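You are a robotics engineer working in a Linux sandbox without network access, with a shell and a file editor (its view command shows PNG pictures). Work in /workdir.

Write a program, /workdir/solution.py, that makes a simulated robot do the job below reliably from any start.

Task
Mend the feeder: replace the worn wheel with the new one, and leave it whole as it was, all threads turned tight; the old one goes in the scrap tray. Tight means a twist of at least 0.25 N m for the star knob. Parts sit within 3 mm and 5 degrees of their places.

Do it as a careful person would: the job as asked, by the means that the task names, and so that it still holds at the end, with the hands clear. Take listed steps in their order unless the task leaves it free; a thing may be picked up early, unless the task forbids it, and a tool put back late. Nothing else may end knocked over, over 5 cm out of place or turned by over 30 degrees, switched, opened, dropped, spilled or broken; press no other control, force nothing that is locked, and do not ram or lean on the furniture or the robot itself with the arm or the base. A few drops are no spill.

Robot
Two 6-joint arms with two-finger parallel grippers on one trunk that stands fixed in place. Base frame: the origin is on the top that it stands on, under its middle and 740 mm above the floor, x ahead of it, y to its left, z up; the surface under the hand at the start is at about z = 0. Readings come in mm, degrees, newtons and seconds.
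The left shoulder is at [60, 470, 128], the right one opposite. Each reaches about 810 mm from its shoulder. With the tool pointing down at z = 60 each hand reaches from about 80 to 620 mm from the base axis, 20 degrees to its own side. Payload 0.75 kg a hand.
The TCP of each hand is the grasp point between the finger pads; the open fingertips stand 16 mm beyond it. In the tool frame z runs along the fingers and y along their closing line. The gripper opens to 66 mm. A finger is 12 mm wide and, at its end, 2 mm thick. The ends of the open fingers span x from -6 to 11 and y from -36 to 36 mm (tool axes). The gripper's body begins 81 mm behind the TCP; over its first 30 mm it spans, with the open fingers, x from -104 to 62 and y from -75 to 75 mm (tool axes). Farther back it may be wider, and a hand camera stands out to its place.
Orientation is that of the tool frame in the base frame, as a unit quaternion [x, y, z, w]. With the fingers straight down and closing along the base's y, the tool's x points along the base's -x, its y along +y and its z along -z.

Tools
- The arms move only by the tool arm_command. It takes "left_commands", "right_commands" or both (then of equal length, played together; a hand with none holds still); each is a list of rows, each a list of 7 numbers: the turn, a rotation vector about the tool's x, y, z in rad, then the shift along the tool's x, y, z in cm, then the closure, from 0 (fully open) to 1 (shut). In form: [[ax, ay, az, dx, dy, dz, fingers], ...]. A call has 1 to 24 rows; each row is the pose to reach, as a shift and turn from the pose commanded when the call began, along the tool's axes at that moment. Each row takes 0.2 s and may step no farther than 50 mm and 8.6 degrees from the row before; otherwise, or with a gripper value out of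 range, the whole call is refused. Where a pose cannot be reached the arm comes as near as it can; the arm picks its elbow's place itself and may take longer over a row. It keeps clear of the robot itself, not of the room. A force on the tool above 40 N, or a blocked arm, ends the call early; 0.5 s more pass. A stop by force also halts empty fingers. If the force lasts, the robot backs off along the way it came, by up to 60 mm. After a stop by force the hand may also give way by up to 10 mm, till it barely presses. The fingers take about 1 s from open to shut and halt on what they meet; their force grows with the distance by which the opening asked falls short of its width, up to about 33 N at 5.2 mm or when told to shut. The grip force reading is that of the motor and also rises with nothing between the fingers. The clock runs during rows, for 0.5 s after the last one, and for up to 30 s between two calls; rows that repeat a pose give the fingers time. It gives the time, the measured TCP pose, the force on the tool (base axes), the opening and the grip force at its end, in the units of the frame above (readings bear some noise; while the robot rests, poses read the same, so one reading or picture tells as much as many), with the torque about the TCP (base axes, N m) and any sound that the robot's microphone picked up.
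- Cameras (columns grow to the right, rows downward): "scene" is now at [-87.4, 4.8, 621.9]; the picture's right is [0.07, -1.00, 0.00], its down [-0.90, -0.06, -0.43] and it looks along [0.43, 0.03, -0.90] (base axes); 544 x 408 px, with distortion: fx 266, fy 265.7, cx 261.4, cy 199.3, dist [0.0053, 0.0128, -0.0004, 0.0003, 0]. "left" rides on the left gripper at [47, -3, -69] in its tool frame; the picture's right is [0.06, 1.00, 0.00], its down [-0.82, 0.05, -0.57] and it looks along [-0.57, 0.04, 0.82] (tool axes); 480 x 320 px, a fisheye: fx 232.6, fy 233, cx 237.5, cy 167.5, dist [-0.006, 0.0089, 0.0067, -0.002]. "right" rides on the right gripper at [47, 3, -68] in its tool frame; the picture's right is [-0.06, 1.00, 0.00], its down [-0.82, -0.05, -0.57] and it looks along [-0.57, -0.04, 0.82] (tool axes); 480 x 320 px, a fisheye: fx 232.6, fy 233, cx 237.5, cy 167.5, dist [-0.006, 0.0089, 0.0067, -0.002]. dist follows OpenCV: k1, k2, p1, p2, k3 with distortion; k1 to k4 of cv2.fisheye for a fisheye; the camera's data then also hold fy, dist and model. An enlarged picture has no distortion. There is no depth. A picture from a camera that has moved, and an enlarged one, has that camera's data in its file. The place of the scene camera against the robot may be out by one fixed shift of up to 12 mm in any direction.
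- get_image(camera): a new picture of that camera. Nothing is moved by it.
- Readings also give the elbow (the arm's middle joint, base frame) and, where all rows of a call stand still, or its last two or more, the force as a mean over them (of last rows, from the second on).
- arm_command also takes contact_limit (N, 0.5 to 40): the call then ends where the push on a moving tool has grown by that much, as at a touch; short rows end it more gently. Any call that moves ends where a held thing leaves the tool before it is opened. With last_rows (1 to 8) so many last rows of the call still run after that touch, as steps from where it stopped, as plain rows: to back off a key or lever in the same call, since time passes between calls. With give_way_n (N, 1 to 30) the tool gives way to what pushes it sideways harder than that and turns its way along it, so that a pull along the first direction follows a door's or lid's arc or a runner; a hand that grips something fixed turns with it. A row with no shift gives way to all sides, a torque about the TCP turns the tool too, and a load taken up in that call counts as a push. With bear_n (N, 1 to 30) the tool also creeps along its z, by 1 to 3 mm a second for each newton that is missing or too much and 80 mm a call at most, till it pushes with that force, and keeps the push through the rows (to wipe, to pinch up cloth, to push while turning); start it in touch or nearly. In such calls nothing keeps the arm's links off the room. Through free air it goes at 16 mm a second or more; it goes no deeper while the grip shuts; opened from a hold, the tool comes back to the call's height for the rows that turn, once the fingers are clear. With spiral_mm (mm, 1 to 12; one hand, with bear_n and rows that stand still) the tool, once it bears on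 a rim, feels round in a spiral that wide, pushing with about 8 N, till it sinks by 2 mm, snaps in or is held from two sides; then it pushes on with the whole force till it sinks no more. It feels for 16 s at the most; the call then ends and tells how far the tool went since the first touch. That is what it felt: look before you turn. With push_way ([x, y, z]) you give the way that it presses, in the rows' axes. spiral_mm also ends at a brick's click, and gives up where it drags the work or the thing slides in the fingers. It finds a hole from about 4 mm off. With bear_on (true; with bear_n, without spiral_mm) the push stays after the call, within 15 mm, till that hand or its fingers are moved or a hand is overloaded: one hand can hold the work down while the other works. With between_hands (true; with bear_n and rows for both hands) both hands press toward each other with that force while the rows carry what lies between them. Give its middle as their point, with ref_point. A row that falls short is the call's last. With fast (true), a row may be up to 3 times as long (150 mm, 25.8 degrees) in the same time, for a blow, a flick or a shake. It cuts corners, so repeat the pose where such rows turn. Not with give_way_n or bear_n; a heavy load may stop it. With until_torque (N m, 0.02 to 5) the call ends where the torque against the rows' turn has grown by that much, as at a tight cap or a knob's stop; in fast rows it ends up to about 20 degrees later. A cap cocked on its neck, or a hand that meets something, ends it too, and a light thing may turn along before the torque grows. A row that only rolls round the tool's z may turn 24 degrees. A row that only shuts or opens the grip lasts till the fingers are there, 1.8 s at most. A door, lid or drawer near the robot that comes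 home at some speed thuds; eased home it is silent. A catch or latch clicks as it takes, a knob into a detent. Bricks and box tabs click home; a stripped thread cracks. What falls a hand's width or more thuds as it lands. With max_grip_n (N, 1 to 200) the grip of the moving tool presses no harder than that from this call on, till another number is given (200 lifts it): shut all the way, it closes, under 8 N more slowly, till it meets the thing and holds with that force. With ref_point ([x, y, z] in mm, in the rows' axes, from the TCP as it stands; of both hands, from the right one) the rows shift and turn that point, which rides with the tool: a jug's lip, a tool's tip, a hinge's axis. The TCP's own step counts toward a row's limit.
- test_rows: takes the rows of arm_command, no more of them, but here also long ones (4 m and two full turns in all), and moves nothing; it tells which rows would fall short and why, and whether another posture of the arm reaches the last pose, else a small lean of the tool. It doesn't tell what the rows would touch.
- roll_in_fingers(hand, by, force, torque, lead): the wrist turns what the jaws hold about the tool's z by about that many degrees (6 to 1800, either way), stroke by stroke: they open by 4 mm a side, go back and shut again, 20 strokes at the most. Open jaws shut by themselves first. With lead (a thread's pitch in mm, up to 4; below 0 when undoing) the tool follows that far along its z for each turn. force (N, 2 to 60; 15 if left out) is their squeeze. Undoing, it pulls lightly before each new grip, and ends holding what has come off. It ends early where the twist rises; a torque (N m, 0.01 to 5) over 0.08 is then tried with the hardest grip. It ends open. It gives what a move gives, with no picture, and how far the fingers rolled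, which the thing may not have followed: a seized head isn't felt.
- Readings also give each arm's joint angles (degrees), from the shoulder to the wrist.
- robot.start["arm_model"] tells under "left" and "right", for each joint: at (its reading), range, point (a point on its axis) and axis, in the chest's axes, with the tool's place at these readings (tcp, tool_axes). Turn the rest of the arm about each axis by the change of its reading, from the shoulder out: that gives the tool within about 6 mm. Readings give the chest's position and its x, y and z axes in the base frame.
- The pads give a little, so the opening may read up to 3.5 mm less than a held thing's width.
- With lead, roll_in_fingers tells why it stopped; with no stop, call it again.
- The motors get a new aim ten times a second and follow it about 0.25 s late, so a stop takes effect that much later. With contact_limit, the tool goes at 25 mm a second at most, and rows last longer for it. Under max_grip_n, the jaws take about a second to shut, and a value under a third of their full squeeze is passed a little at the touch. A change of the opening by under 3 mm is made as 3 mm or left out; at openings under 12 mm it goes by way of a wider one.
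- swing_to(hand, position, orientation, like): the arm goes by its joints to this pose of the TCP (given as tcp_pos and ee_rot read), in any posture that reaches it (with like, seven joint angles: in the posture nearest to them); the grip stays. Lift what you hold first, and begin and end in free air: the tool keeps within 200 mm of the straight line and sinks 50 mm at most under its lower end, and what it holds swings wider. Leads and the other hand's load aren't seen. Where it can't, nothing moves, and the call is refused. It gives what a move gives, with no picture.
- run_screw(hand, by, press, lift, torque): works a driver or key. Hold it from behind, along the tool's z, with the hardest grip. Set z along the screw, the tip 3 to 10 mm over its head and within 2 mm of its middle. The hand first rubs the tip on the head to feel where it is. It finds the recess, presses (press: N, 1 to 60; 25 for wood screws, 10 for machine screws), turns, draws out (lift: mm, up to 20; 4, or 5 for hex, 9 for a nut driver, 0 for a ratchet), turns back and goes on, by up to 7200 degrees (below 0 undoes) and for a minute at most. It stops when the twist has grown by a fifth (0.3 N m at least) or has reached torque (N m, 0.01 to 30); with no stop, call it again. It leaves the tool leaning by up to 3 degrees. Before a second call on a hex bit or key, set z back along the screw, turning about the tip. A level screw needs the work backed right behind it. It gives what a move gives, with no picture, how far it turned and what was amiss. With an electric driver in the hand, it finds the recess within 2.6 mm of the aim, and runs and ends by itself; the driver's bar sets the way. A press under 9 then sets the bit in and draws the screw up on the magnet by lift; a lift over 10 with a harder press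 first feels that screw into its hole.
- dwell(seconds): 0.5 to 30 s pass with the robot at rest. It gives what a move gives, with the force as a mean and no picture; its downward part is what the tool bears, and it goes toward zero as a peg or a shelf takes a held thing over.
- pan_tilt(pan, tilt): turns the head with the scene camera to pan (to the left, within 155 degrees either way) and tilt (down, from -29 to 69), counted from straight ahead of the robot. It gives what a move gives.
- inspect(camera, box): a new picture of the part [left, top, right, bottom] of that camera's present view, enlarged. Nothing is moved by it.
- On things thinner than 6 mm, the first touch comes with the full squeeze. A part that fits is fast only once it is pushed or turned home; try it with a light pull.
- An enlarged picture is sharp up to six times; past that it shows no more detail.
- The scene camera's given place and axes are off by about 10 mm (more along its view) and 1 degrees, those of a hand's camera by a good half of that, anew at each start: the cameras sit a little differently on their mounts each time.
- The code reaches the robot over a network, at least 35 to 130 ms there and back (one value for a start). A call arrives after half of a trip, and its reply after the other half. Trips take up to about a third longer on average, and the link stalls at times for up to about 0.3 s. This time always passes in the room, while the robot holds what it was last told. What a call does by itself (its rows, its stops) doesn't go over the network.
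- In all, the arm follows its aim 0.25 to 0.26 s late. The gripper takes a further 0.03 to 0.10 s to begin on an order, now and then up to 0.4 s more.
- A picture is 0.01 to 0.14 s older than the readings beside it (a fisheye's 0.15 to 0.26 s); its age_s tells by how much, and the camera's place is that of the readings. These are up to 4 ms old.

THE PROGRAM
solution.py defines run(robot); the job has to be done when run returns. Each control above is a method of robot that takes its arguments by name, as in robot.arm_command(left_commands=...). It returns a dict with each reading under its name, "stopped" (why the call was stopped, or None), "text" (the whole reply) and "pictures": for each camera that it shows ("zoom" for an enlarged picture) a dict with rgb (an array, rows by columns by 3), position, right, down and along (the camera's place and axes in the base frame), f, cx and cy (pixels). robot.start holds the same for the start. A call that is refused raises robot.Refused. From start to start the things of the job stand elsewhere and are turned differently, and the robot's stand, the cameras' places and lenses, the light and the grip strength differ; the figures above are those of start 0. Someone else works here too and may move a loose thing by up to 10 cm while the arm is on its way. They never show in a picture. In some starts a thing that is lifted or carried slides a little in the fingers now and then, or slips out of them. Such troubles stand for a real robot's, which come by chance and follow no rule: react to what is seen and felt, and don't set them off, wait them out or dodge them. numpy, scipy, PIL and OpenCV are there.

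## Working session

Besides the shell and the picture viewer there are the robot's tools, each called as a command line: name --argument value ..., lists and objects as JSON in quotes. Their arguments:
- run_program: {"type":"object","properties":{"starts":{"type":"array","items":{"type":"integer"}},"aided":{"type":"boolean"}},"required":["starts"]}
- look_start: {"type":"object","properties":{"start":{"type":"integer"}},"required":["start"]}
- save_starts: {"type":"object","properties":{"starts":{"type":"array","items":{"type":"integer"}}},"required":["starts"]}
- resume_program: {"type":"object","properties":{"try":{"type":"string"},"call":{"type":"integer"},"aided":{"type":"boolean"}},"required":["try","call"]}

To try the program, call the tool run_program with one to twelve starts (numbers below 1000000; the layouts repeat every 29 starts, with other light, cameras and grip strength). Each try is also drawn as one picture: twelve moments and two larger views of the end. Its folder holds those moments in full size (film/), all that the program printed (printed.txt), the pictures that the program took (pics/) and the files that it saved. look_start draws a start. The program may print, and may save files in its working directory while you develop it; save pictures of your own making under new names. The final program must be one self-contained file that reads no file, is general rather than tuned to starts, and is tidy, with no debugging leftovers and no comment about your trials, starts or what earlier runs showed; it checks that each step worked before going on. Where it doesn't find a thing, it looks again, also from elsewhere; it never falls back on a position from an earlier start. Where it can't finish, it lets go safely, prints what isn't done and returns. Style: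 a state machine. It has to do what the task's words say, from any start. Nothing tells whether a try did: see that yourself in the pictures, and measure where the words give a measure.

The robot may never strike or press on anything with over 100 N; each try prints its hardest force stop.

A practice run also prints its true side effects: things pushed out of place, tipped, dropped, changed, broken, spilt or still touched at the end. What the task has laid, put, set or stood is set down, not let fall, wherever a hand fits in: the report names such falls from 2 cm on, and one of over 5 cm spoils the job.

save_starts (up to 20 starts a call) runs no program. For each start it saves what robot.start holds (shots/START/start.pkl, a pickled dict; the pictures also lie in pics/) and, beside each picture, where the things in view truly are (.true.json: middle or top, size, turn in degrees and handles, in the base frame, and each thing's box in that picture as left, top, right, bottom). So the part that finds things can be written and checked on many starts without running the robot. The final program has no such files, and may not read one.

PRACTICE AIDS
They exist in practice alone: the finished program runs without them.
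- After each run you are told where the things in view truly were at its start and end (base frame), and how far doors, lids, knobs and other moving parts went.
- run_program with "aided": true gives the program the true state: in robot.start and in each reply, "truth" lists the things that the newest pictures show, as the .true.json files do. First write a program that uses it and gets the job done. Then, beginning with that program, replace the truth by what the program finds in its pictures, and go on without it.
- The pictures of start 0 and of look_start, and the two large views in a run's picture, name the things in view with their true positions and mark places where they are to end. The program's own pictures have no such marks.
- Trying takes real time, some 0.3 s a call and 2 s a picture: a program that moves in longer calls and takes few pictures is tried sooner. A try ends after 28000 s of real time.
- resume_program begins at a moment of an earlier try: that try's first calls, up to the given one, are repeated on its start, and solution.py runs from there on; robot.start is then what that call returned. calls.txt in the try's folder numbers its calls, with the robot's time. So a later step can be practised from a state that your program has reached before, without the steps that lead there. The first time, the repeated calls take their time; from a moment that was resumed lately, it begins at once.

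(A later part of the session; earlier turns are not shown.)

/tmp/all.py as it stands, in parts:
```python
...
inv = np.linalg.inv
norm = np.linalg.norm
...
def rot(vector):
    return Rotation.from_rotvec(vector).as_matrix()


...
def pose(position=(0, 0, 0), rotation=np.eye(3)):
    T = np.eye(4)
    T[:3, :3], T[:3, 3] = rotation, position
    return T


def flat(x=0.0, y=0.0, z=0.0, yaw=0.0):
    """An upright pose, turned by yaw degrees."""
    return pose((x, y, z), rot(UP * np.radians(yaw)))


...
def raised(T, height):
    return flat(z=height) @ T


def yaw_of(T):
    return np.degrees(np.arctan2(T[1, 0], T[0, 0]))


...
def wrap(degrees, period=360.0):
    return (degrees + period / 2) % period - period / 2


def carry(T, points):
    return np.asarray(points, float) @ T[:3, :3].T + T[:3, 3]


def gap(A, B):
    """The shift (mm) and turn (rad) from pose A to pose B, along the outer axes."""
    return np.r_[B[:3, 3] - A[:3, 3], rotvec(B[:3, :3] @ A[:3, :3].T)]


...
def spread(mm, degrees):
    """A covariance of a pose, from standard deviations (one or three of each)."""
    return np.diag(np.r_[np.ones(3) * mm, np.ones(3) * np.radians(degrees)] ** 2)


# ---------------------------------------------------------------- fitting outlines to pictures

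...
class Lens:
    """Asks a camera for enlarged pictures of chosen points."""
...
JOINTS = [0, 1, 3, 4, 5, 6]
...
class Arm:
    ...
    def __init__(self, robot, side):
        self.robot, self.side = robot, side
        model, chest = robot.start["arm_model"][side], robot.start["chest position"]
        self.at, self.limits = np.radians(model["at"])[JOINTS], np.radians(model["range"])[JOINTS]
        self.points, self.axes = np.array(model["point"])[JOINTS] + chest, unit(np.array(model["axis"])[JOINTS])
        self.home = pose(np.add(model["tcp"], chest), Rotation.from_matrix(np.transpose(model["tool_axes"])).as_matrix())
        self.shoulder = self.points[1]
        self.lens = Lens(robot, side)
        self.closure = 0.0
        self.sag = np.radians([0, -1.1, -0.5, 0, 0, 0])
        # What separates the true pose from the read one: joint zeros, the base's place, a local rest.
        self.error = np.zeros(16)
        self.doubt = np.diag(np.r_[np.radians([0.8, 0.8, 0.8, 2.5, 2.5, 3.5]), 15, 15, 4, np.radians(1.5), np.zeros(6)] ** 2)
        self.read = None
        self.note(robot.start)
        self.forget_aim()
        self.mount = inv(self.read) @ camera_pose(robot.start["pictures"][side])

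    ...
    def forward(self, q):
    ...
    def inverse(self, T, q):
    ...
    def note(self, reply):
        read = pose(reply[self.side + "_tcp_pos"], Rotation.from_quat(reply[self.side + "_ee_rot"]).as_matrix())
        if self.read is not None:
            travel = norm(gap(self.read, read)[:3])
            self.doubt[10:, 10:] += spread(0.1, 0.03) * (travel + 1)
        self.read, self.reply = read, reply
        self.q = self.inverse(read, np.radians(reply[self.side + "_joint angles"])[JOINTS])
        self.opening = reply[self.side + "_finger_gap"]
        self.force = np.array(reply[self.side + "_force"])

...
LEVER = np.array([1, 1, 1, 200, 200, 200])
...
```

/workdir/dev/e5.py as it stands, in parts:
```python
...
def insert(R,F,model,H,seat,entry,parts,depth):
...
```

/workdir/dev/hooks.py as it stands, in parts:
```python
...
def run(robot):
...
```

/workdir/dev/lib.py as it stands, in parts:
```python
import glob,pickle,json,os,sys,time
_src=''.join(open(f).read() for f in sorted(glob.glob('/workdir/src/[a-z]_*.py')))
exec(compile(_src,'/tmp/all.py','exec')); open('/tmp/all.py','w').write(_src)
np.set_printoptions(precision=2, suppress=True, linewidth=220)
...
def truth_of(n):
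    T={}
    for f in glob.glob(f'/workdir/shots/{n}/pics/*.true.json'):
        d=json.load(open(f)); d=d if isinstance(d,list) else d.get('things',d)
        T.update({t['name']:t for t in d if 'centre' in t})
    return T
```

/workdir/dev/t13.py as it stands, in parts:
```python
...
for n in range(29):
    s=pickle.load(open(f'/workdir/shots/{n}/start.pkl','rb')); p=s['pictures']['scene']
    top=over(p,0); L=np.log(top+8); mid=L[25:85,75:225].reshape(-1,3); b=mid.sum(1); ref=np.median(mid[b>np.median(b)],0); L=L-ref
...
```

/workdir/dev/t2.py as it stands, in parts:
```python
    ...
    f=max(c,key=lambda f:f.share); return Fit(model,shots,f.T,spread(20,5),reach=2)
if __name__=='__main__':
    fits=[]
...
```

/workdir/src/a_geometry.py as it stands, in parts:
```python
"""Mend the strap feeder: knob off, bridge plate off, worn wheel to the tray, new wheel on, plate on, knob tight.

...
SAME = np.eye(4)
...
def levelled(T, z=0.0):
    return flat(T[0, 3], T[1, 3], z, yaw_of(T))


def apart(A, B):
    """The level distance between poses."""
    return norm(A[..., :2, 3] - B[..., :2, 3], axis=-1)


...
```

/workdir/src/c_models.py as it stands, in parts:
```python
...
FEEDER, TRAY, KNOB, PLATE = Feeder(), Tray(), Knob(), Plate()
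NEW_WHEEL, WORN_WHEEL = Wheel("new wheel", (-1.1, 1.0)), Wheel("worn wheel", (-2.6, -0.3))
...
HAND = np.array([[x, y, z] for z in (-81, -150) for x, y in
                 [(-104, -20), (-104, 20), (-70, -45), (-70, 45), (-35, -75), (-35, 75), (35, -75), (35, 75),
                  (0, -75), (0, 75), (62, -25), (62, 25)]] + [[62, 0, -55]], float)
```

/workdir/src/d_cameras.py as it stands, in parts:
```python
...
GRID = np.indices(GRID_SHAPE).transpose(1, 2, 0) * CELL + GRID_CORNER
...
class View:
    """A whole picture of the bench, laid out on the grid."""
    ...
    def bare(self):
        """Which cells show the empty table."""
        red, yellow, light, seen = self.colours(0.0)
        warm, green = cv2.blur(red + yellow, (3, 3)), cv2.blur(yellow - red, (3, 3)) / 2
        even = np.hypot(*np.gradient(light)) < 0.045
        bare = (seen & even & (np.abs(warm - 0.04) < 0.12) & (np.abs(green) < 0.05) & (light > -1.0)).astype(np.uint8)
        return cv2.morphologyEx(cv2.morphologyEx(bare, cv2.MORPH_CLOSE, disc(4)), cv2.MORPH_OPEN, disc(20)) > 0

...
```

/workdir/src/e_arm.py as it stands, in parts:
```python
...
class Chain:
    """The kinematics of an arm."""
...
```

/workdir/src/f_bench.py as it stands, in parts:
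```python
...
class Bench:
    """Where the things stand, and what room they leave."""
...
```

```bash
        self.travel(arm, flat(*(above @ inv(arm.held))[:2, 0] * -30) @ above)
        self.see_feeder(arm)
        for _ in range(4):
            self.see_load(arm)
            arm.move(raised(hover, 4))
            self.see_feeder(arm)
            self.see_load(arm)
            arm.settle(hover, FINE)
            for stir in (0.6, 1.0, 1.5, 0.0):
                if arm.slide(raised(goal, -5), push=9) - 5 < leeway:
                    return
                if stir:
                    arm.wiggle(stir)
            arm.relax()
            if not self.lift(arm, arm.miss(raised(hover, 6))[2]):
                break
        raise Trouble(f"the {part.name} does not go home")

    def fit(self, part):
        """Bring a wheel or the plate to its seat and see that it lies there."""
        seats = np.array([self.feeder @ part.seat @ flat(yaw=yaw) for yaw in range(0, 360, part.period)])
        arm = self.fetch(part, [self.efforts(arm, part, seats) for arm in self.arms])
        seat = seats[np.argmin(self.bench.room().effort(arm, part, seats @ inv(arm.held)))]
        self.put_on(arm, seat, part.entry, 2.0)
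        self.let_go(arm, part.opening)
        self.bench.seated.add(part)
        arm.move(raised(arm.tool, 45))
        self.check_seat(arm, part)

    def check_seat(self, arm, part):
        self.see_feeder(arm)
        seen = self.see_seated(arm, part)
        if seen is None or norm(gap(seen, part.seat)[:3]) > 2.5 or tilt_of(seen) > 4:
            raise Trouble(f"the {part.name} does not lie in its seat")

    # -- the knob

    def knob_strokes(self, arm):
        """The cost, the lowest yaw and the angle of the strokes with which an arm best turns the knob."""
        axis = (self.feeder @ KNOB.seat @ KNOB.grasps[0])[:3, 3]
        yaws = np.arange(0, 360, 12)
        cost = self.bench.room(KNOB).effort(arm, KNOB, np.array([downward(*axis, yaw) for yaw in yaws]))
        options = []
        for angle in (144, 72):
            worst = np.max([np.roll(cost, -k) for k in range(-2, angle // 12 + 1)], 0)
            options.append((worst.min() + 100 / angle, yaws[np.argmin(worst)], angle))
        return min(options)

    def over_knob(self, yaw, height):
        """The tool's pose for gripping the knob when that stands so high above its seat."""
        return downward(*(self.feeder @ raised(KNOB.seat, height) @ KNOB.grasps[0])[:3, 3], yaw)

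    def reach_knob(self, arm, yaw):
        """Bring the open fingers round the knob. Returns its height above its seat."""
        self.ready(arm)
        arm.grip(KNOB.opening)
        for height in (70, 36):
            self.travel(arm, self.over_knob(yaw, height))
            self.see_feeder(arm)
        height = self.knob_height(arm, THREAD_LENGTH / 2)
        goal = self.over_knob(yaw, height)
        arm.settle(raised(goal, 24), FAIR * (1, 1, 3, 1, 1, 1))
        if arm.slide(goal, push=8, mm=6.0) > 2.5:
            raise Trouble("the fingers met something beside the star knob")
        self.see_feeder(arm)
        return height

    def knob_height(self, arm, expected):
        seen = self.see_seated(arm, KNOB, expected)
        if seen is None or apart(seen, KNOB.seat) > 4:
            raise Trouble("the star knob is not on its stud")
        return seen[2, 3] - KNOB.seat[2, 3]

    def grip_knob(self, arm, yaw, height):
        """Turn the open fingers to a yaw, centre them on the knob and shut them. Returns the knob's height."""
        arm.grip(KNOB.opening)
        turn = arm.chain.roll_of(arm.tool) - arm.chain.roll_of(self.over_knob(yaw, height))
        if abs(turn) > 3:
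            arm.roll(turn)
        height = self.knob_height(arm, height)
        if norm(arm.miss(self.over_knob(yaw, height)) / FAIR) > 1.3:
            arm.settle(self.over_knob(yaw, height), FAIR, tries=4)
        arm.grip(0)
        if not arm.holds(KNOB):
            raise Trouble("the fingers missed the star knob")
        return height

    def pull_tight(self, arm, running):
        """Turn the gripped knob on by small steps till the twist is reached. Returns the twist."""
        twists = []
        while len(twists) < 22 and max(twists, default=0) < TIGHTENING:
            arm.play([arm.aim @ flat(yaw=1.5)] * 3)
            twists.append(arm.torque[2] - running)
        arm.roll(4)
        return max(twists)


# ---------------------------------------------------------------- the job

TIGHT, TIGHTENING = 0.25, 0.45
TRIES_A_STATE = 5


class State(Enum):
    CLEAR_VIEW = "clear the view"
    SURVEY = "survey the bench"
    SEARCH = "search with the hand cameras"
    UNDO_KNOB = "take the star knob off"
    LIFT_PLATE = "take the bridge plate off"
    SCRAP_WHEEL = "put the worn wheel in the scrap tray"
    FIT_WHEEL = "fit the new wheel"
    FIT_PLATE = "put the bridge plate back"
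    START_KNOB = "put the star knob back"
    TIGHTEN_KNOB = "tighten the star knob"
    RECOVER = "free the hands"
    DONE = "done"
    GIVE_UP = "give up"


# The things whose place a step has to know, besides the feeder's.
NEEDS = {State.UNDO_KNOB: [TRAY, NEW_WHEEL], State.SCRAP_WHEEL: [TRAY, WORN_WHEEL], State.FIT_WHEEL: [NEW_WHEEL],
         State.FIT_PLATE: [PLATE], State.START_KNOB: [KNOB]}


class Job:
    """The state machine. Each state is a method of its name that returns the next state."""

    def __init__(self, robot):
        self.robot, self.scene = robot, Lens(robot, "scene")
        self.hands = Hands(robot)
        self.arms, self.bench = self.hands.arms, self.hands.bench
        self.tight = False

    def run(self):
        state, failures = State.CLEAR_VIEW, Counter()
        while state not in (State.DONE, State.GIVE_UP):
            try:
                state = getattr(self, state.name.lower())()
            except (Trouble, self.robot.Refused) as trouble:
                print(f"Could not {state.value}: {trouble}.")
                failures[state] += 1
                state = State.RECOVER if failures[state] < TRIES_A_STATE else State.GIVE_UP
        if state is State.DONE:
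            print("The feeder is mended.")
        else:
            self.give_up()

    def steps_left(self):
        """What remains to be done, in order, by where the parts are."""
        seated, worn = self.bench.seated, self.bench.poses.get(WORN_WHEEL)
        mended = NEW_WHEEL in seated
        due = {State.UNDO_KNOB: KNOB in seated and not mended,
               State.LIFT_PLATE: PLATE in seated and not mended,
               State.SCRAP_WHEEL: worn is None or not self.bench.in_tray(worn),
               State.FIT_WHEEL: not mended,
               State.FIT_PLATE: not (mended and PLATE in seated),
               State.START_KNOB: not (mended and KNOB in seated),
               State.TIGHTEN_KNOB: not self.tight}
        return [step for step in due if due[step]]

    def missing(self):
        """The things that the next step needs and whose place is not known."""
        needs = [FEEDER] + NEEDS.get((self.steps_left() + [None])[0], [])
        return [thing for thing in needs if thing not in self.bench.things()]

    # -- finding the things

    def clear_view(self):
        self.robot.pan_tilt(pan=0, tilt=62)
        for arm in self.arms:
            arm.move(flat(-40, 0, max(0.0, 290 - arm.tool[2, 3])) @ arm.tool, 25.0)
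            self.hands.park(arm)
        return State.SURVEY

    def survey(self):
        for arm in self.arms:
            self.hands.park(arm)
        view = View(self.scene)
        for thing in (FEEDER, TRAY, NEW_WHEEL, WORN_WHEEL, PLATE, KNOB):
            if thing not in self.bench.seated:
                self.bench.find(view, thing)
        self.bench.map_clutter(view)
        return State.SEARCH if self.missing() else (self.steps_left() + [State.DONE])[0]

    def search(self):
        """Pass the hands over the bench, looking from both sides."""
        for arm in self.arms:
            self.hands.ready(arm)
            side = np.sign(arm.chain.shoulder[1])
            for x, y, yaw in ((170, 300, 180), (300, 300, 90), (280, 110, 45), (170, 90, 135), (280, 90, 0), (280, 200, -45)):
                self.hands.travel(arm, downward(x, side * y, 190, side * yaw))
                view = View(arm.lens, arm.camera, arm.blockers(None))
                if all([self.bench.find(view, thing) for thing in self.missing()]):
                    return self.steps_left()[0]
        raise Trouble("cannot find the " + " and the ".join(thing.name for thing in self.missing()))

    # -- taking the feeder apart

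    def undo_knob(self):
        hands = self.hands
        arm = min(self.arms, key=hands.knob_strokes)
        _, yaw, angle = hands.knob_strokes(arm)
        height = hands.reach_knob(arm, yaw)
        pull = 5
        for _ in range(int(2 * THREAD_LENGTH / THREAD_PITCH * 360 / angle)):
            height = hands.grip_knob(arm, yaw, height)
            arm.roll(angle)
            height += THREAD_PITCH * angle / 360
            if height > THREAD_LENGTH - 1.5:
                clear = raised(arm.tool, KNOB.entry - height + 10)
                if arm.slide(clear, pull) < 5:
                    hands.take_over(arm, KNOB, inv(KNOB.grasps[0]))
                    hands.set_down(arm, self.bench.spot_for(arm))
                    return State.SURVEY
                arm.relax()
                pull = min(pull + 1, 15)
        raise Trouble("it does not come off its thread")

    def lift_plate(self):
        arm = self.hands.fetch(PLATE, [0, 0])
        self.hands.set_down(arm, self.bench.spot_for(arm))
        return State.SURVEY

    def scrap_wheel(self):
        hands, bench = self.hands, self.bench
        inside = np.array([flat(x, y, TRAY.floor, yaw) for x in (-20, 0, 20) for y in (-10, 0, 10)
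                           for yaw in range(0, 360, 15)])
        arm = hands.fetch(WORN_WHEEL, [hands.efforts(arm, WORN_WHEEL, bench.poses[TRAY] @ inside) for arm in self.arms])
        cost = bench.room().effort(arm, WORN_WHEEL, bench.poses[TRAY] @ inside @ inv(arm.held))
        place = inside[np.argmin(cost + apart(inside, SAME) / 100)]
        hands.travel(arm, raised(bench.poses[TRAY] @ place, 100))
        hands.see_loose(arm, TRAY, (8, 3))
        hands.set_down(arm, bench.poses[TRAY] @ place)
        return State.SURVEY

    # -- putting it together

    def fit_wheel(self):
        self.hands.fit(NEW_WHEEL)
        return State.SURVEY

    def fit_plate(self):
        self.hands.fit(PLATE)
        return State.SURVEY

    def start_knob(self):
        hands = self.hands
        arm = hands.fetch(KNOB, [hands.knob_strokes(arm)[0] for arm in self.arms])
        _, yaw, angle = hands.knob_strokes(arm)
        start = hands.over_knob(yaw + angle, THREAD_LENGTH) @ arm.held
        start = flat(*(hands.feeder @ raised(KNOB.seat, THREAD_LENGTH))[:3, 3], yaw_of(start))
        hands.put_on(arm, start, KNOB.entry - THREAD_LENGTH, 2.5)
        self.bench.seated.add(KNOB)
        arm.load, arm.held = None, SAME
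        arm.roll(-angle, 8, until_torque=0.3)
        hands.let_go(arm, KNOB.opening)
        arm.move(raised(arm.tool, 30))
        return State.TIGHTEN_KNOB

    def tighten_knob(self):
        hands = self.hands
        arm = min(self.arms, key=hands.knob_strokes)
        _, yaw, angle = hands.knob_strokes(arm)
        height = hands.reach_knob(arm, yaw + angle)
        running = []
        for _ in range(int(2 * THREAD_LENGTH / THREAD_PITCH * 360 / angle)):
            height = hands.grip_knob(arm, yaw + angle, height)
            if not arm.roll(-angle, 8, until_torque=0.3):
                running.append(arm.torque[2])
            elif height < 2.0:
                twist = hands.pull_tight(arm, np.median(running[-7:] or [0.2]))
                arm.grip(KNOB.opening)
                arm.move(raised(arm.tool, 30))
                hands.travel(arm, hands.over_knob(yaw + angle / 2, 40))
                hands.check_seat(arm, KNOB)
                if twist < TIGHT + 0.08:
                    raise Trouble(f"its twist is only {twist:.2f} N m")
                print(f"The star knob is tight, with {twist:.2f} N m.")
                self.tight = True
                return State.SURVEY
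        raise Trouble("it does not run down its thread")

    # -- after trouble

    def recover(self):
        """Set down what is still held, and draw the fingers off what they were at."""
        for arm in self.arms:
            if arm.load and arm.holds(arm.load):
                self.hands.set_down(arm, self.bench.spot_for(arm))
            elif not arm.parked:
                self.hands.let_go(arm, min(arm.opening + 12, FULL_OPENING))
                arm.move(raised(arm.tool, 30))
        return State.SURVEY

    def give_up(self):
        """Lower any load till it rests, let go, move away and tell what is left."""
        for arm in self.arms:
            try:
                if arm.load and arm.holds(arm.load):
                    arm.slide(levelled(arm.tool @ arm.held, -15), push=5)
                if not arm.parked:
                    self.hands.let_go(arm, min(arm.opening + 12, FULL_OPENING))
                    self.hands.park(arm)
            except (Trouble, self.robot.Refused) as trouble:
                print(f"Could not free the {arm.side} hand: {trouble}.")
        print("Not done: " + "; ".join(step.value for step in self.steps_left()) + ".")


def run(robot):
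    Job(robot).run()
E
cat > dev/hooks.py <<'E'


# ======== development hooks
import pickle, time, traceback
np.set_printoptions(precision=2, suppress=True, linewidth=240)
FITS, LOG = [], []
CALLS = [0]
def deg6(v): return np.r_[v[:3], np.degrees(v[3:])]
def p4(T): return None if T is None else np.r_[T[:3, 3], yaw_of(T)]
_si = Shot.__init__
def _init(self, p): _si(self, p); self.raw = p['rgb']
Shot.__init__ = _init
def keep(tag, f, **more):
    s = f.shot
    FITS.append(dict(tag=tag, model=getattr(f.model, 'name', 'fingers'), half=getattr(f.model, 'half', 0), T=f.T, cov=f.cov, share=f.share, count=f.count, good=f.good, blockers=f.blockers,
                     jpg=cv2.imencode('.png', s.raw)[1], f=s.f, centre=s.centre, **more))
_sight = Bench.sight
def sight(self, lens, camera, thing, T, doubt, blockers=()):
    t = time.process_time(); f = _sight(self, lens, camera, thing, T, doubt, blockers)
    keep(lens.name, f, expected=inv(camera) @ T, doubt=doubt, camera=camera)
    print(f'    [{CALLS[0]}] #{len(FITS)-1} {lens.name} sees {thing.name} {f.share:.2f}/{f.count}{"" if f.good else " BAD"} off', deg6(gap(T, camera @ f.T)), 'sd', deg6(np.sqrt(np.diag(turned(f.cov, inv(camera))))), f'exp {np.sqrt(doubt[0,0]):.1f} {time.process_time()-t:.1f}s')
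    return f
Bench.sight = sight
_bf = best_fit
def best_fit(model, *a):
    f = _bf(model, *a)
    if isinstance(model, Fingers): keep('fingers', f); print(f'    #{len(FITS)-1} fingers {f.share:.2f}/{f.count}', inv(f.T)[:3, 3])
    return f
def traced(cls, name, show):
    old = getattr(cls, name)
    def new(self, *a, **k):
        r = old(self, *a, **k); print(f'   [{CALLS[0]}] {name}', *show(self, r, *a, **k)); return r
    setattr(cls, name, new)
traced(Arm, 'slide', lambda s, r, goal, push, mm=3: (s.side, f'left {r:.1f} push {push}', s.miss(goal), 'F', s.force, 'drag', np.array(s.drags[1][-3:]), np.array(s.drags[-1][-3:])))
traced(Arm, 'settle', lambda s, r, goal, tol, tries=8: (s.side, s.miss(goal), 'F', s.force))
traced(Arm, 'wiggle', lambda s, r, d: (d, p4(s.tool), 'F', s.force))
traced(Arm, 'roll', lambda s, r, d, *a, **k: (f'{d:.0f}', r, 'gap', s.opening, 'F', s.force, 'T', s.torque))
traced(Arm, 'regain_aim', lambda s, r: (s.side, np.degrees(s.lag), np.degrees(s.sag)))
traced(Hands, 'travel', lambda s, r, arm, goal: (arm.side, p4(goal @ inv(arm.held)), 'miss', arm.miss(goal), f'J7 {arm.chain.roll_of(arm.tool):.0f} stretch {norm(arm.chain.wrist(arm.read)):.0f} gap {arm.opening}'))
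traced(Hands, 'see_load', lambda s, r, arm: (deg6(gap(SAME, downward(0, 0, 0, 0) @ arm.held @ flat(yaw=-yaw_of(downward(0, 0, 0, 0) @ arm.held)))), f'{yaw_of(downward(0,0,0,0) @ arm.held):.1f}', 'gap', arm.opening))
traced(Hands, 'knob_height', lambda s, r, *a: (f'{r:.2f}',))
traced(Hands, 'pull_tight', lambda s, r, arm, running: (f'{r:.2f} running {running:.2f}',))
traced(Bench, 'spot_for', lambda s, r, arm, taker=None: (arm.load.name, p4(r), taker and taker.side))
traced(Bench, 'find', lambda s, r, view, thing: (thing.name, r, p4(s.poses.get(thing))))
for _n in [s.name.lower() for s in State if s is not State.DONE]:
    def _wrap(name, old):
        def new(self):
            print(f'== [{CALLS[0]}] {name}  t={time.time()-T0:.0f}s'); STATES.append((CALLS[0], name, snapshot(self))); return old(self)
        return new
    setattr(Job, _n, _wrap(_n, getattr(Job, _n)))
STATES = []
THINGS = {t.name: t for t in (FEEDER, TRAY, KNOB, PLATE, NEW_WHEEL, WORN_WHEEL)}
def snapshot(job):
    import copy
    arms = [{k: copy.deepcopy(v) for k, v in a.__dict__.items() if k not in ('robot', 'chain', 'lens', 'load')} | {'load': a.load and a.load.name} for a in job.arms]
    b = job.bench
    return dict(arms=arms, poses={t.name: T.copy() for t, T in b.poses.items()}, seated=[t.name for t in b.seated], bare=np.packbits(b.bare), clutter=b.clutter.astype(np.float16), job={k: v for k, v in job.__dict__.items() if isinstance(v, (bool, int, float))})
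class Counted:
    def __init__(s, robot): s._r = robot
    def __getattr__(s, k):
        v = getattr(s._r, k)
        if k in ('start', 'Refused'): return v
        def call(**kw):
            CALLS[0] += 1; r = v(**kw)
            if r.get('stopped'): print(f'   [{CALLS[0]}] STOPPED', r['stopped'])
            snd = [l for l in r.get('text', '').split('\n') if 'sound' in l or 'hear' in l]
            if snd: print(f'   [{CALLS[0]}] SOUND', snd)
            return r
        return call
_pl = Arm.play
def _play(self, aims, **o):
    try: return _pl(self, aims, **o)
    finally: LOG.append((CALLS[0], self.side, self.q.copy(), self.lag, np.r_[self.force, self.torque], self.sag.copy(), self.band.copy(), self.tool @ self.held, self.opening, self.aim_known))
Arm.play = _play
def run(robot):
    global T0; T0 = time.time()
    job = Job(Counted(robot))
    try: job.run()
    except Exception: traceback.print_exc(); print(traceback.format_exc())
    finally:
        for a in job.arms: print(a.side, 'sag', np.degrees(a.sag), 'band', np.degrees(a.band))
        print('calls', CALLS[0], f'real {time.time()-T0:.0f}s cpu {time.process_time():.0f}s')
        pickle.dump(FITS, open('fits.pkl', 'wb')); pickle.dump(LOG, open('log.pkl', 'wb')); pickle.dump(STATES, open('states.pkl', 'wb'))
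E
./mk.sh dev/hooks.py && python3 -c "import solution" && wc -l solution.py; awk 'length>122' solution.py | wc -l
```

```text
1721 solution.py
14
```

```bash
cd /workdir; wc -l src/*; cat > dev/fake.py <<'E'
"""A crude kinematic stand-in for the robot, to check the planner and code paths offline."""
import sys,pickle,glob,json,os,time
src=''.join(open(f).read() for f in sorted(glob.glob('/workdir/src/[a-z]_*.py')))+open('/workdir/dev/hooks.py').read()
open('/tmp/all.py','w').write(src); exec(compile(src,'/tmp/all.py','exec'))
def truth_of(n):
    T={}
    for f in glob.glob(f'/workdir/shots/{n}/pics/*.true.json'):
        d=json.load(open(f)); d=d if isinstance(d,list) else d.get('things',d)
        T.update({t['name']:t for t in d if 'centre' in t})
    return T
class FR:
    class Refused(Exception): pass
    def __init__(s,n):
        s.start=pickle.load(open(f'/workdir/shots/{n}/start.pkl','rb')); t=truth_of(n)
        g=lambda k:flat(*t[k]['centre'][:2],0,t[k]['yaw'])
        F=g('strap feeder'); s.P={FEEDER:F,NEW_WHEEL:g('new wheel'),TRAY:g('scrap tray') if 'scrap tray' in t else {2:flat(215,140,0,-85),5:flat(230,100,0,-82)}[n]}
        for p in (KNOB,PLATE,WORN_WHEEL): s.P[p]=F@p.seat
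        s.ch={h:Chain(s.start['arm_model'][h],s.start['chest position']) for h in('left','right')}
        s.q={h:np.radians(s.start[h+'_joint angles'])[JOINTS] for h in s.ch}
        s.sag=np.radians([0,-1.2,-.4,0,0,0]); s.band=np.radians([.35,.6,.5,.2,.25,.4])
        s.aim={h:s.ch[h].forward(s.q[h]+s.sag)[0] for h in s.ch}; s.gap={h:66. for h in s.ch}; s.held={h:None for h in s.ch}; s.F={h:0 for h in s.ch}; s.tq=0.15
        s.thread=0.0; s.lim={h:np.radians(s.start['arm_model'][h]['range'])[JOINTS] for h in s.ch}; s.qs=[]; s.rows=0; s.minmast=1e9
    def reply(s,stopped=None):
        r={'stopped':stopped,'text':''}
        for h in s.ch:
            T=s.ch[h].forward(s.q[h])[0]
            r.update({h+'_tcp_pos':T[:3,3],h+'_ee_rot':Rotation.from_matrix(T[:3,:3]).as_quat(),h+'_joint angles':np.insert(np.degrees(s.q[h]),2,0),h+'_finger_gap':s.gap[h],h+'_force':[0,0,s.F[h]],h+'_torque':[0,0,s.tq]})
        return r
    def go(s,h,aim):
        c=s.ch[h]; qa=c.inverse(aim,s.q[h]); old=c.forward(s.q[h])[0]
        assert norm(gap(c.forward(qa)[0],aim)*LEVER)<2,('unreachable',aim)
        q=np.clip(s.q[h],qa-s.sag-s.band,qa-s.sag+s.band); T=c.forward(q)[0]; s.F[h]=0; s.aim[h]=aim
        if np.any(qa<s.lim[h][:,0]) or np.any(qa>s.lim[h][:,1]): print('!!LIMIT',h,np.degrees(qa))
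        if s.held[h]:
            p,H=s.held[h]; W=T@H; S=s.P[FEEDER]@p.seat; lo,hi=0,1e9
            if apart(W,S)<6:
                lo=S[2,3]
                if p is KNOB:
                    s.thread+=wrap(yaw_of(T)-yaw_of(old))/360*1.25 if W[2,3]<lo+9.5 else 0; s.thread=min(s.thread,8)
                    s.tq=0.15+max(0,-s.thread)*10; lo+=s.thread; hi=lo if s.thread<8 else 1e9
            dz=np.clip(W[2,3],lo,hi)-W[2,3]; s.F[h]=2*dz
            if dz: q=c.inverse(raised(T,dz),q); T=c.forward(q)[0]
            s.P[p]=T@H
        s.q[h]=q; s.qs.append(np.degrees(q)); s.rows+=1; s.minmast=min(s.minmast,norm(carry(T,HAND)[:,:2],axis=1).min())
    def arm_command(s,until_torque=None,**k):
        (key,rows),=k.items(); h=key.split('_')[0]; a0=s.aim[h]; last=SAME; assert len(rows)<=24
        for r in rows:
            S=pose(np.array(r[3:6])*10,rot(r[:3])); d=gap(SAME,inv(last)@S); last=S
            assert norm(d[:3])<=50 and (np.degrees(norm(d[3:]))<=8.6 or (norm(d[3:5])<1e-6 and abs(np.degrees(d[5]))<=24)),d
            s.go(h,a0@S); T=s.ch[h].forward(s.q[h])[0]
            if r[6]==1 and not s.held[h]:
                s.gap[h]=0
                for p in (KNOB,PLATE,WORN_WHEEL,NEW_WHEEL):
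                    if norm((s.P[p]@p.grasps[0])[:3,3]-T[:3,3])<9: s.held[h]=(p,inv(T)@s.P[p]); s.gap[h]=p.width; break
            elif r[6]<1: s.held[h]=None; s.gap[h]=66*(1-r[6])
            if until_torque and s.tq>0.45: return s.reply('the torque grew')
        return s.reply()
    def swing_to(s,hand,position,orientation,like): s.go(hand,pose(position,Rotation.from_quat(orientation).as_matrix())); return s.reply()
    def pan_tilt(s,**k): return s.reply()
    def get_image(s,camera): return {'pictures':s.start['pictures']}
class FF:
    good=True; count=100
    def __init__(s,T,share): s.T,s.cov,s.share=T,spread(.2,.2),share; s.good=share>.5
def fsight(self,lens,camera,thing,T,doubt,blockers=()):
    P=R.P[thing]; P=P@flat(yaw=-round((yaw_of(P)-yaw_of(T))/thing.period)*thing.period)
    return FF(inv(camera)@P,1.0 if apart(P,T)<35 else 0.2)
Bench.sight=fsight
View.patches=lambda s,thing,count=4:[levelled(R.P[thing])]
Lens.shoot=lambda s,*a:None
def best_fit(model,shot,guesses,*a): return FF(guesses[0],1)
Fit=lambda m,s,T,*a:FF(T,1)
_mc=Bench.map_clutter
def mc(self,view):
    if not self.bare.any(): _mc(self,view); self.clutter[GRID[...,0]<250]*=1
Bench.map_clutter=mc
if __name__=='__main__':
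    os.chdir('/tmp')
    for n in map(int,sys.argv[1:]):
        R=FR(n); print('#########',n); run(R); qs=np.array(R.qs); print('RESULT',n,'rows',R.rows,'mast',round(R.minmast),'qmin',qs.min(0).round(),'qmax',qs.max(0).round())
E
python3 dev/fake.py 0 2>&1 | cut -c1-200 | grep -v "roll\|knob_height" | head -150
```

```text
  117 src/a_geometry.py
  238 src/b_vision.py
  177 src/c_models.py
  140 src/d_cameras.py
  297 src/e_arm.py
  164 src/f_bench.py
  505 src/g_job.py
 1638 total
######### 0
== [0] clear_view  t=0s
   [4] regain_aim right [ 0.34 -1.8  -0.63  0.1   0.01  0.38] [ 0.02 -1.17 -0.24  0.   -0.1  -0.01]
   [5] travel right [ 240.2 -479.2  230.   180. ] miss [ 0.29  0.22  0.2   0.13  0.05 -0.06] J7 -3 stretch 351 gap 66.0
   [8] regain_aim left [ 0.35 -1.76  0.06  0.16  0.17  0.36] [ 0.04 -1.07 -0.49  0.   -0.04 -0.02]
   [9] travel left [240.2 479.6 230.  180. ] miss [-0.27  0.29 -0.09  0.02  0.02  0.09] J7 3 stretch 352 gap 66.0
== [9] survey  t=0s
   [10] find feeder True [180.  -6.   0. -97.]
   [10] find scrap tray True [174. 264.   0. -91.]
   [10] find new wheel True [ 267. -178.    0.  -40.]
== [10] undo_knob  t=0s
   [11] travel right [ 278.5 -393.5  100.  -135. ] miss [ 0.41  0.14  1.1   0.05 -0.19  0.02] J7 -26 stretch 288 gap 66.0
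   [13] travel right [ 171.71  -73.49  157.8  -120.  ] miss [ 0.16  0.35  2.28  0.21 -0.11  0.01] J7 14 stretch 471 gap 50.0
   [14] travel right [ 171.71  -73.49  123.8  -120.  ] miss [ 0.13  0.27  1.63  0.18 -0.1   0.01] J7 14 stretch 456 gap 50.0
   [15] settle right [ 0.06  0.02 -2.07  0.03 -0.06  0.01] F [0 0 0]
   [21] slide right left 0.4 push 8 [ 0.05 -0.01 -0.41 -0.01 -0.04  0.02] F [0 0 0] drag [6.] [0 0 0]
   [64] settle right [ 0.18  0.    0.36 -0.   -0.05 -0.82] F [0 0 0]
   [134] slide right left 19.8 push 5 [ 0.02  0.04 19.83  0.   -0.   -0.01] F [  0.    0.  -14.7] drag [6.] [0 0 0]
   [143] slide right left 19.6 push 6 [ 0.02  0.04 19.58  0.   -0.   -0.01] F [  0.    0.  -14.7] drag [6.] [0 0 0]
   [152] slide right left 19.3 push 7 [ 0.02  0.04 19.33  0.   -0.   -0.01] F [  0.    0.  -14.7] drag [6.] [0 0 0]
   [161] slide right left 19.1 push 8 [ 0.02  0.04 19.08  0.   -0.   -0.01] F [  0.     0.   -14.69] drag [6.] [0 0 0]
   [171] slide right left 18.8 push 9 [ 0.03  0.05 18.84 -0.   -0.   -0.01] F [  0.     0.   -19.51] drag [6.] [0 0 0]
   [181] slide right left 18.6 push 10 [ 0.03  0.05 18.59 -0.   -0.   -0.01] F [  0.     0.   -19.51] drag [6.] [0 0 0]
   [191] slide right left 18.3 push 11 [ 0.03  0.05 18.34 -0.   -0.   -0.01] F [  0.     0.   -19.51] drag [6.] [0 0 0]
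   [201] slide right left 18.2 push 12 [ 0.03  0.05 18.25 -0.   -0.   -0.01] F [  0.     0.   -19.51] drag [6.] [0 0 0]
   [211] slide right left 18.3 push 13 [ 0.03  0.05 18.25 -0.   -0.01 -0.01] F [  0.     0.   -19.51] drag [6.] [0 0 0]
   [222] slide right left 18.3 push 14 [ 0.05  0.07 18.25 -0.   -0.01 -0.02] F [  0.     0.   -24.34] drag [6.] [0 0 0]
   [233] slide right left 18.3 push 15 [ 0.05  0.06 18.25 -0.   -0.01 -0.02] F [  0.     0.   -24.33] drag [6.] [0 0 0]
   [244] slide right left 18.2 push 15 [ 0.05  0.06 18.25 -0.   -0.01 -0.03] F [  0.     0.   -24.33] drag [6.] [0 0 0]
   [255] slide right left 18.2 push 15 [ 0.06  0.06 18.25 -0.   -0.01 -0.03] F [  0.     0.   -24.34] drag [6.] [0 0 0]
   [266] slide right left 18.3 push 15 [ 0.06  0.06 18.25 -0.   -0.01 -0.03] F [  0.     0.   -24.34] drag [6.] [0 0 0]
   [277] slide right left 18.3 push 15 [ 0.06  0.06 18.25 -0.   -0.01 -0.03] F [  0.     0.   -24.34] drag [6.] [0 0 0]
   [288] slide right left 18.3 push 15 [ 0.07  0.06 18.25 -0.   -0.01 -0.04] F [  0.     0.   -24.34] drag [6.] [0 0 0]
   [299] slide right left 18.2 push 15 [ 0.07  0.06 18.25 -0.   -0.01 -0.04] F [  0.     0.   -24.34] drag [6.] [0 0 0]
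   [313] slide right left 0.3 push 15 [ 0.01 -0.    0.26 -0.   -0.   -0.01] F [0. 0. 0.] drag [-0. -0. -0.] [0 0 0]
   [313] see_load [  0.16  -0.1  -20.64  -0.04  -0.11  -0.  ] -13.4 gap 35.5
   [313] spot_for star knob [ 120. -200.    0. -120.] None
   [314] travel right [ 120.11 -199.91   42.64 -106.63] miss [-0.17 -0.17 -0.48 -0.11  0.04 -0.02] J7 4 stretch 299 gap 35.5
   [314] see_load [  0.16  -0.1  -20.64  -0.04  -0.11  -0.  ] -13.4 gap 35.5
   [324] slide right left 15.0 push 5 [ -0.11   0.03 -15.     0.     0.01  -0.02] F [0.   0.   7.43] drag [-0. -0. -0.] [0. 0. 0.]
== [327] survey  t=2s
   [328] travel right [ 240.2 -479.2  230.   180. ] miss [ 0.07  0.04  0.39  0.07  0.02 -0.07] J7 -3 stretch 351 gap 46.5
   [329] find feeder True [180.  -6.   0. -97.]
   [329] find scrap tray True [174. 264.   0. -91.]
   [329] find new wheel True [ 267. -178.    0.  -40.]
   [329] find star knob True [ 120.11 -200.03    0.   -119.98]
== [329] lift_plate  t=2s
   [332] travel right [177.57  -1.17 157.3   -7.  ] miss [-0.16  0.1   0.75  0.04  0.01  0.01] J7 -97 stretch 534 gap 35.0
   [333] travel right [177.57  -1.17 121.3   -7.  ] miss [-0.15 -0.04  0.19  0.01 -0.    0.  ] J7 -97 stretch 520 gap 35.0
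   [334] settle right [-0.12 -0.04  0.19  0.01 -0.01  0.  ] F [0 0 0]
   [340] slide right left 0.4 push 8 [-0.1   0.03 -0.36 -0.   -0.01 -0.  ] F [0 0 0] drag [-0. -0. -0.] [0 0 0]
   [340] settle right [-0.1   0.03 -0.36 -0.   -0.01 -0.  ] F [0 0 0]
   [352] slide right left 0.4 push 16 [-0.   0.   0.4  0.   0.   0. ] F [0. 0. 0.] drag [-0. -0. -0.] [0 0 0]
   [352] see_load [  2.9   -4.49 -27.86  -0.    -0.01   0.  ] -90.0 gap 24.5
   [352] spot_for bridge plate [ 296. -312.    0.  180.] None
   [353] travel right [ 300.49 -309.1    49.86  -90.  ] miss [ 0.08 -0.33 -0.19 -0.03  0.04 -0.08] J7 -56 stretch 314 gap 24.5
   [353] see_load [  2.9   -4.48 -27.86   0.01   0.     0.  ] -90.0 gap 24.5
   [363] slide right left 15.0 push 5 [  0.19  -0.27 -15.    -0.    -0.    -0.08] F [0.   0.   7.46] drag [-0. -0. -0.] [0. 0. 0.]
== [366] survey  t=3s
   [367] travel right [ 240.2 -479.2  230.   180. ] miss [-0.01 -0.26  0.22 -0.02  0.02 -0.08] J7 -3 stretch 351 gap 35.0
   [368] find feeder True [180.  -6.   0. -97.]
   [368] find scrap tray True [174. 264.   0. -91.]
   [368] find new wheel True [ 267. -178.    0.  -40.]
   [368] find bridge plate True [ 295.81 -311.73    0.   -179.92]
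   [368] find star knob True [ 120.11 -200.03    0.   -119.98]
== [368] scrap_wheel  t=3s
   [369] travel left [338. 408. 100. 180.] miss [-0.77  0.26  0.38 -0.01 -0.05  0.04] J7 -13 stretch 333 gap 66.0
   [371] travel left [181.61  19.4  124.7   53.  ] miss [ 0.08  0.87  1.   -0.   -0.06  0.02] J7 52 stretch 507 gap 66.0
   [372] travel left [181.61  19.4   88.7   53.  ] miss [ 0.26  0.19  1.55 -0.14 -0.09  0.01] J7 52 stretch 494 gap 66.0
   [373] settle left [0.02 0.11 0.05 0.   0.02 0.04] F [0 0 0]
   [379] slide left left 0.4 push 8 [ 0.05  0.01 -0.39 -0.    0.02  0.04] F [0 0 0] drag [6.] [0 0 0]
   [379] settle left [ 0.05  0.01 -0.39 -0.    0.02  0.04] F [0 0 0]
   [395] slide left left 0.5 push 16 [-0.01 -0.01  0.5  -0.    0.   -0.01] F [0. 0. 0.] drag [-0. -0. -0.] [0 0 0]
   [395] see_load [  3.04  -0.03 -21.39   0.01   0.01  -0.  ] -150.0 gap 51.5
   [396] travel left [175.44 261.32 125.39 118.96] miss [0.   0.27 0.02 0.02 0.06 0.12] J7 -0 stretch 310 gap 51.5
   [397] travel left [175.44 261.32  47.39 118.96] miss [ 0.11  0.14  0.03 -0.02  0.03  0.14] J7 -0 stretch 267 gap 51.5
   [397] see_load [  3.04  -0.03 -21.39   0.01   0.01  -0.  ] -150.0 gap 51.5
   [409] slide left left 11.0 push 5 [  0.28   0.14 -11.     0.    -0.     0.11] F [0.  0.  8.8] drag [-0. -0. -0.] [0. 0. 0.]
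== [412] survey  t=3s
   [413] travel left [240.2 479.6 230.  180. ] miss [-0.17  0.27 -0.08  0.01  0.04  0.09] J7 3 stretch 349 gap 62.5
   [414] find feeder True [180.  -6.   0. -97.]
   [414] find scrap tray True [174. 264.   0. -91.]
   [414] find new wheel True [ 267. -178.    0.  -40.]
   [414] find worn wheel True [172.04 262.19   4.   -31.11]
   [414] find bridge plate True [ 295.81 -311.73    0.   -179.92]
   [414] find star knob True [ 120.11 -200.03    0.   -119.98]
== [414] fit_wheel  t=3s
   [417] travel right [ 264.7  -176.07   91.    -40.  ] miss [ 0.31  0.18  0.41  0.03 -0.1   0.04] J7 -85 stretch 393 gap 66.0
   [418] travel right [ 264.7  -176.07   55.    -40.  ] miss [-0.17  0.02  0.08  0.02  0.01 -0.01] J7 -85 stretch 380 gap 66.0
   [419] settle right [-0.15  0.04  0.03  0.01  0.01 -0.01] F [0 0 0]
   [425] slide right left 0.4 push 8 [-0.11  0.08 -0.39  0.01  0.01 -0.02] F [0 0 0] drag [-0. -0. -0.] [0 0 0]
   [425] settle right [-0.11  0.08 -0.39  0.01  0.01 -0.02] F [0 0 0]
   [431] slide right left 0.2 push 16 [-0.    0.01  0.2   0.    0.    0.  ] F [0. 0. 0.] drag [-0. -0. -0.] [0 0 0]
   [431] see_load [  2.86  -0.01 -21.39  -0.     0.01   0.  ] -0.0 gap 51.5
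   [432] travel right [187.42  54.41 108.59 -96.98] miss [-0.37  0.11 -0.36  0.03  0.06 -0.01] J7 -7 stretch 569 gap 51.5
   [432] see_load [  2.86  -0.01 -21.39   0.     0.02  -0.  ] -0.0 gap 51.5
   [433] see_load [  2.86  -0.01 -21.39   0.     0.02  -0.  ] -0.0 gap 51.5
   [435] settle right [ 0.14 -0.08 -0.55 -0.05  0.   -0.02] F [0. 0. 0.]
   [455] slide right left 5.0 push 9 [ 0.16 -0.02 -5.   -0.   -0.01 -0.02] F [ 0.   0.  11.9] drag [-0. -0. -0.] [0. 0. 0.]
== [458] survey  t=4s
   [460] travel right [ 240.2 -479.2  230.   180. ] miss [-0.11 -0.19  0.26  0.01 -0.02 -0.09] J7 -3 stretch 351 gap 66.0
   [461] find feeder True [180.  -6.   0. -97.]
   [461] find scrap tray True [174. 264.   0. -91.]
   [461] find worn wheel True [172.04 262.19   4.   -31.11]
   [461] find bridge plate True [ 295.81 -311.73    0.   -179.92]
   [461] find star knob True [ 120.11 -200.03    0.   -119.98]
== [461] fit_plate  t=4s
   [464] travel right [ 300.31 -308.72   97.5   -89.92] miss [ 0.23  0.05  0.29  0.01 -0.07  0.02] J7 -56 stretch 335 gap 35.0
   [465] travel right [ 300.31 -308.73   61.5   -89.92] miss [ 0.01 -0.11  0.08 -0.02 -0.03  0.02] J7 -56 stretch 318 gap 35.0
   [466] settle right [ 0.   -0.1   0.08 -0.01 -0.03  0.02] F [0 0 0]
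   [472] slide right left 0.4 push 8 [ 0.05 -0.07 -0.38 -0.02 -0.01  0.02] F [0 0 0] drag [-0. -0. -0.] [0 0 0]
   [472] settle right [ 0.05 -0.07 -0.38 -0.02 -0.01  0.02] F [0 0 0]
   [477] slide right left 0.8 push 16 [ 0.   0.   0.8  0.  -0.   0. ] F [0. 0. 0.] drag [-0. -0. -0.] [0 0 0]
   [477] see_load [  3.08  -4.45 -27.88   0.01  -0.02  -0.  ] -90.0 gap 24.5
   [478] travel right [147.72   2.46 127.18  -7.02] miss [-0.14 -0.    0.05  0.01  0.02 -0.  ] J7 -93 stretch 520 gap 24.5
   [478] see_load [  3.09  -4.44 -27.88   0.02  -0.03  -0.  ] -90.0 gap 24.5
   [479] see_load [  3.09  -4.44 -27.88   0.02  -0.03  -0.  ] -90.0 gap 24.5
   [481] settle right [-0.04 -0.13 -0.48 -0.04  0.04 -0.03] F [0. 0. 0.]
   [495] slide right left 5.0 push 9 [-0.    0.02 -5.    0.01  0.03 -0.03] F [ 0.    0.   11.19] drag [-0. -0. -0.] [0.   0.   1.61]
== [498] survey  t=5s
   [500] travel right [ 240.2 -479.2  230.   180. ] miss [-0.08  0.16  0.12  0.06  0.   -0.03] J7 -3 stretch 352 gap 35.0
   [501] find feeder True [180.  -6.   0. -97.]
   [501] find scrap tray True [174. 264.   0. -91.]
   [501] find worn wheel True [172.04 262.19   4.   -31.11]
   [501] find star knob True [ 120.11 -200.03    0.   -119.98]
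== [501] start_knob  t=5s
   [503] travel right [ 120.11 -200.03   91.   -119.98] miss [ 0.03  0.11  0.12  0.03 -0.02  0.  ] J7 17 stretch 321 gap 50.0
   [504] travel right [ 120.09 -200.03   55.   -119.98] miss [ 0.   -0.14 -0.06 -0.02 -0.02  0.01] J7 17 stretch 304 gap 50.0
   [505] settle right [ 0.02 -0.15 -0.06 -0.02 -0.03  0.02] F [0 0 0]
   [511] slide right left 0.4 push 8 [ 0.04 -0.01 -0.41 -0.01 -0.03  0.02] F [0 0 0] drag [-0. -0. -0.] [0 0 0]
   [511] settle right [ 0.04 -0.01 -0.41 -0.01 -0.03  0.02] F [0 0 0]
   [516] slide right left 0.8 push 16 [ 0.    0.    0.77  0.   -0.   -0.  ] F [0. 0. 0.] drag [-0. -0. -0.] [0 0 0]
   [516] see_load [ -0.02   0.06 -21.41   0.04   0.01  -0.  ] 0.0 gap 35.5
   [517] travel right [151.62 -51.24 120.71 -48.  ] miss [-0.07 -0.04 -0.03 -0.   -0.    0.01] J7 -54 stretch 470 gap 35.5
   [517] see_load [ -0.01   0.06 -21.41   0.04  -0.01   0.  ] 0.0 gap 35.5
   [518] see_load [ -0.01   0.06 -21.41   0.04  -0.01   0.  ] 0.0 gap 35.5
   [520] settle right [ 0.1  -0.05 -0.42 -0.03  0.02 -0.03] F [0. 0. 0.]
   [528] slide right left 5.0 push 9 [ 0.12 -0.01 -5.    0.    0.01 -0.03] F [ 0.    0.   12.56] drag [-0. -0. -0.] [0. 0. 0.]
== [532] tighten_knob  t=5s
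   [533] travel right [171.71 -73.49 157.8  -48.  ] miss [-0.   -0.02  0.05 -0.02 -0.02  0.01] J7 -58 stretch 471 gap 50.0
   [534] travel right [171.71 -73.49 123.8  -48.  ] miss [-0.12 -0.03  0.01  0.01  0.01 -0.  ] J7 -58 stretch 456 gap 50.0
   [534] settle right [-0.12 -0.03 -4.24  0.01  0.01 -0.  ] F [0 0 0]
   [541] slide right left 0.5 push 8 [-0.1   0.   -0.49 -0.04  0.02 -0.01] F [0 0 0] drag [-0. -0. -0.] [0 0 0]
   [626] settle right [ 0.02  0.44 -0.49  0.09 -0.01  0.83] F [0 0 0]
   [668] STOPPED the torque grew
   [670] pull_tight 0.48 running 0.15
   [674] regain_aim right [-0.   -1.8  -0.55  0.01  0.02 -0.4 ] [-0.   -1.25 -0.24  0.   -0.06 -0.01]
   [675] travel right [171.71 -73.49 127.8  -84.  ] miss [ 0.01  0.54  0.35  0.07  0.02 -0.01] J7 -22 stretch 457 gap 50.0
The star knob is tight, with 0.48 N m.
== [675] survey  t=6s
```

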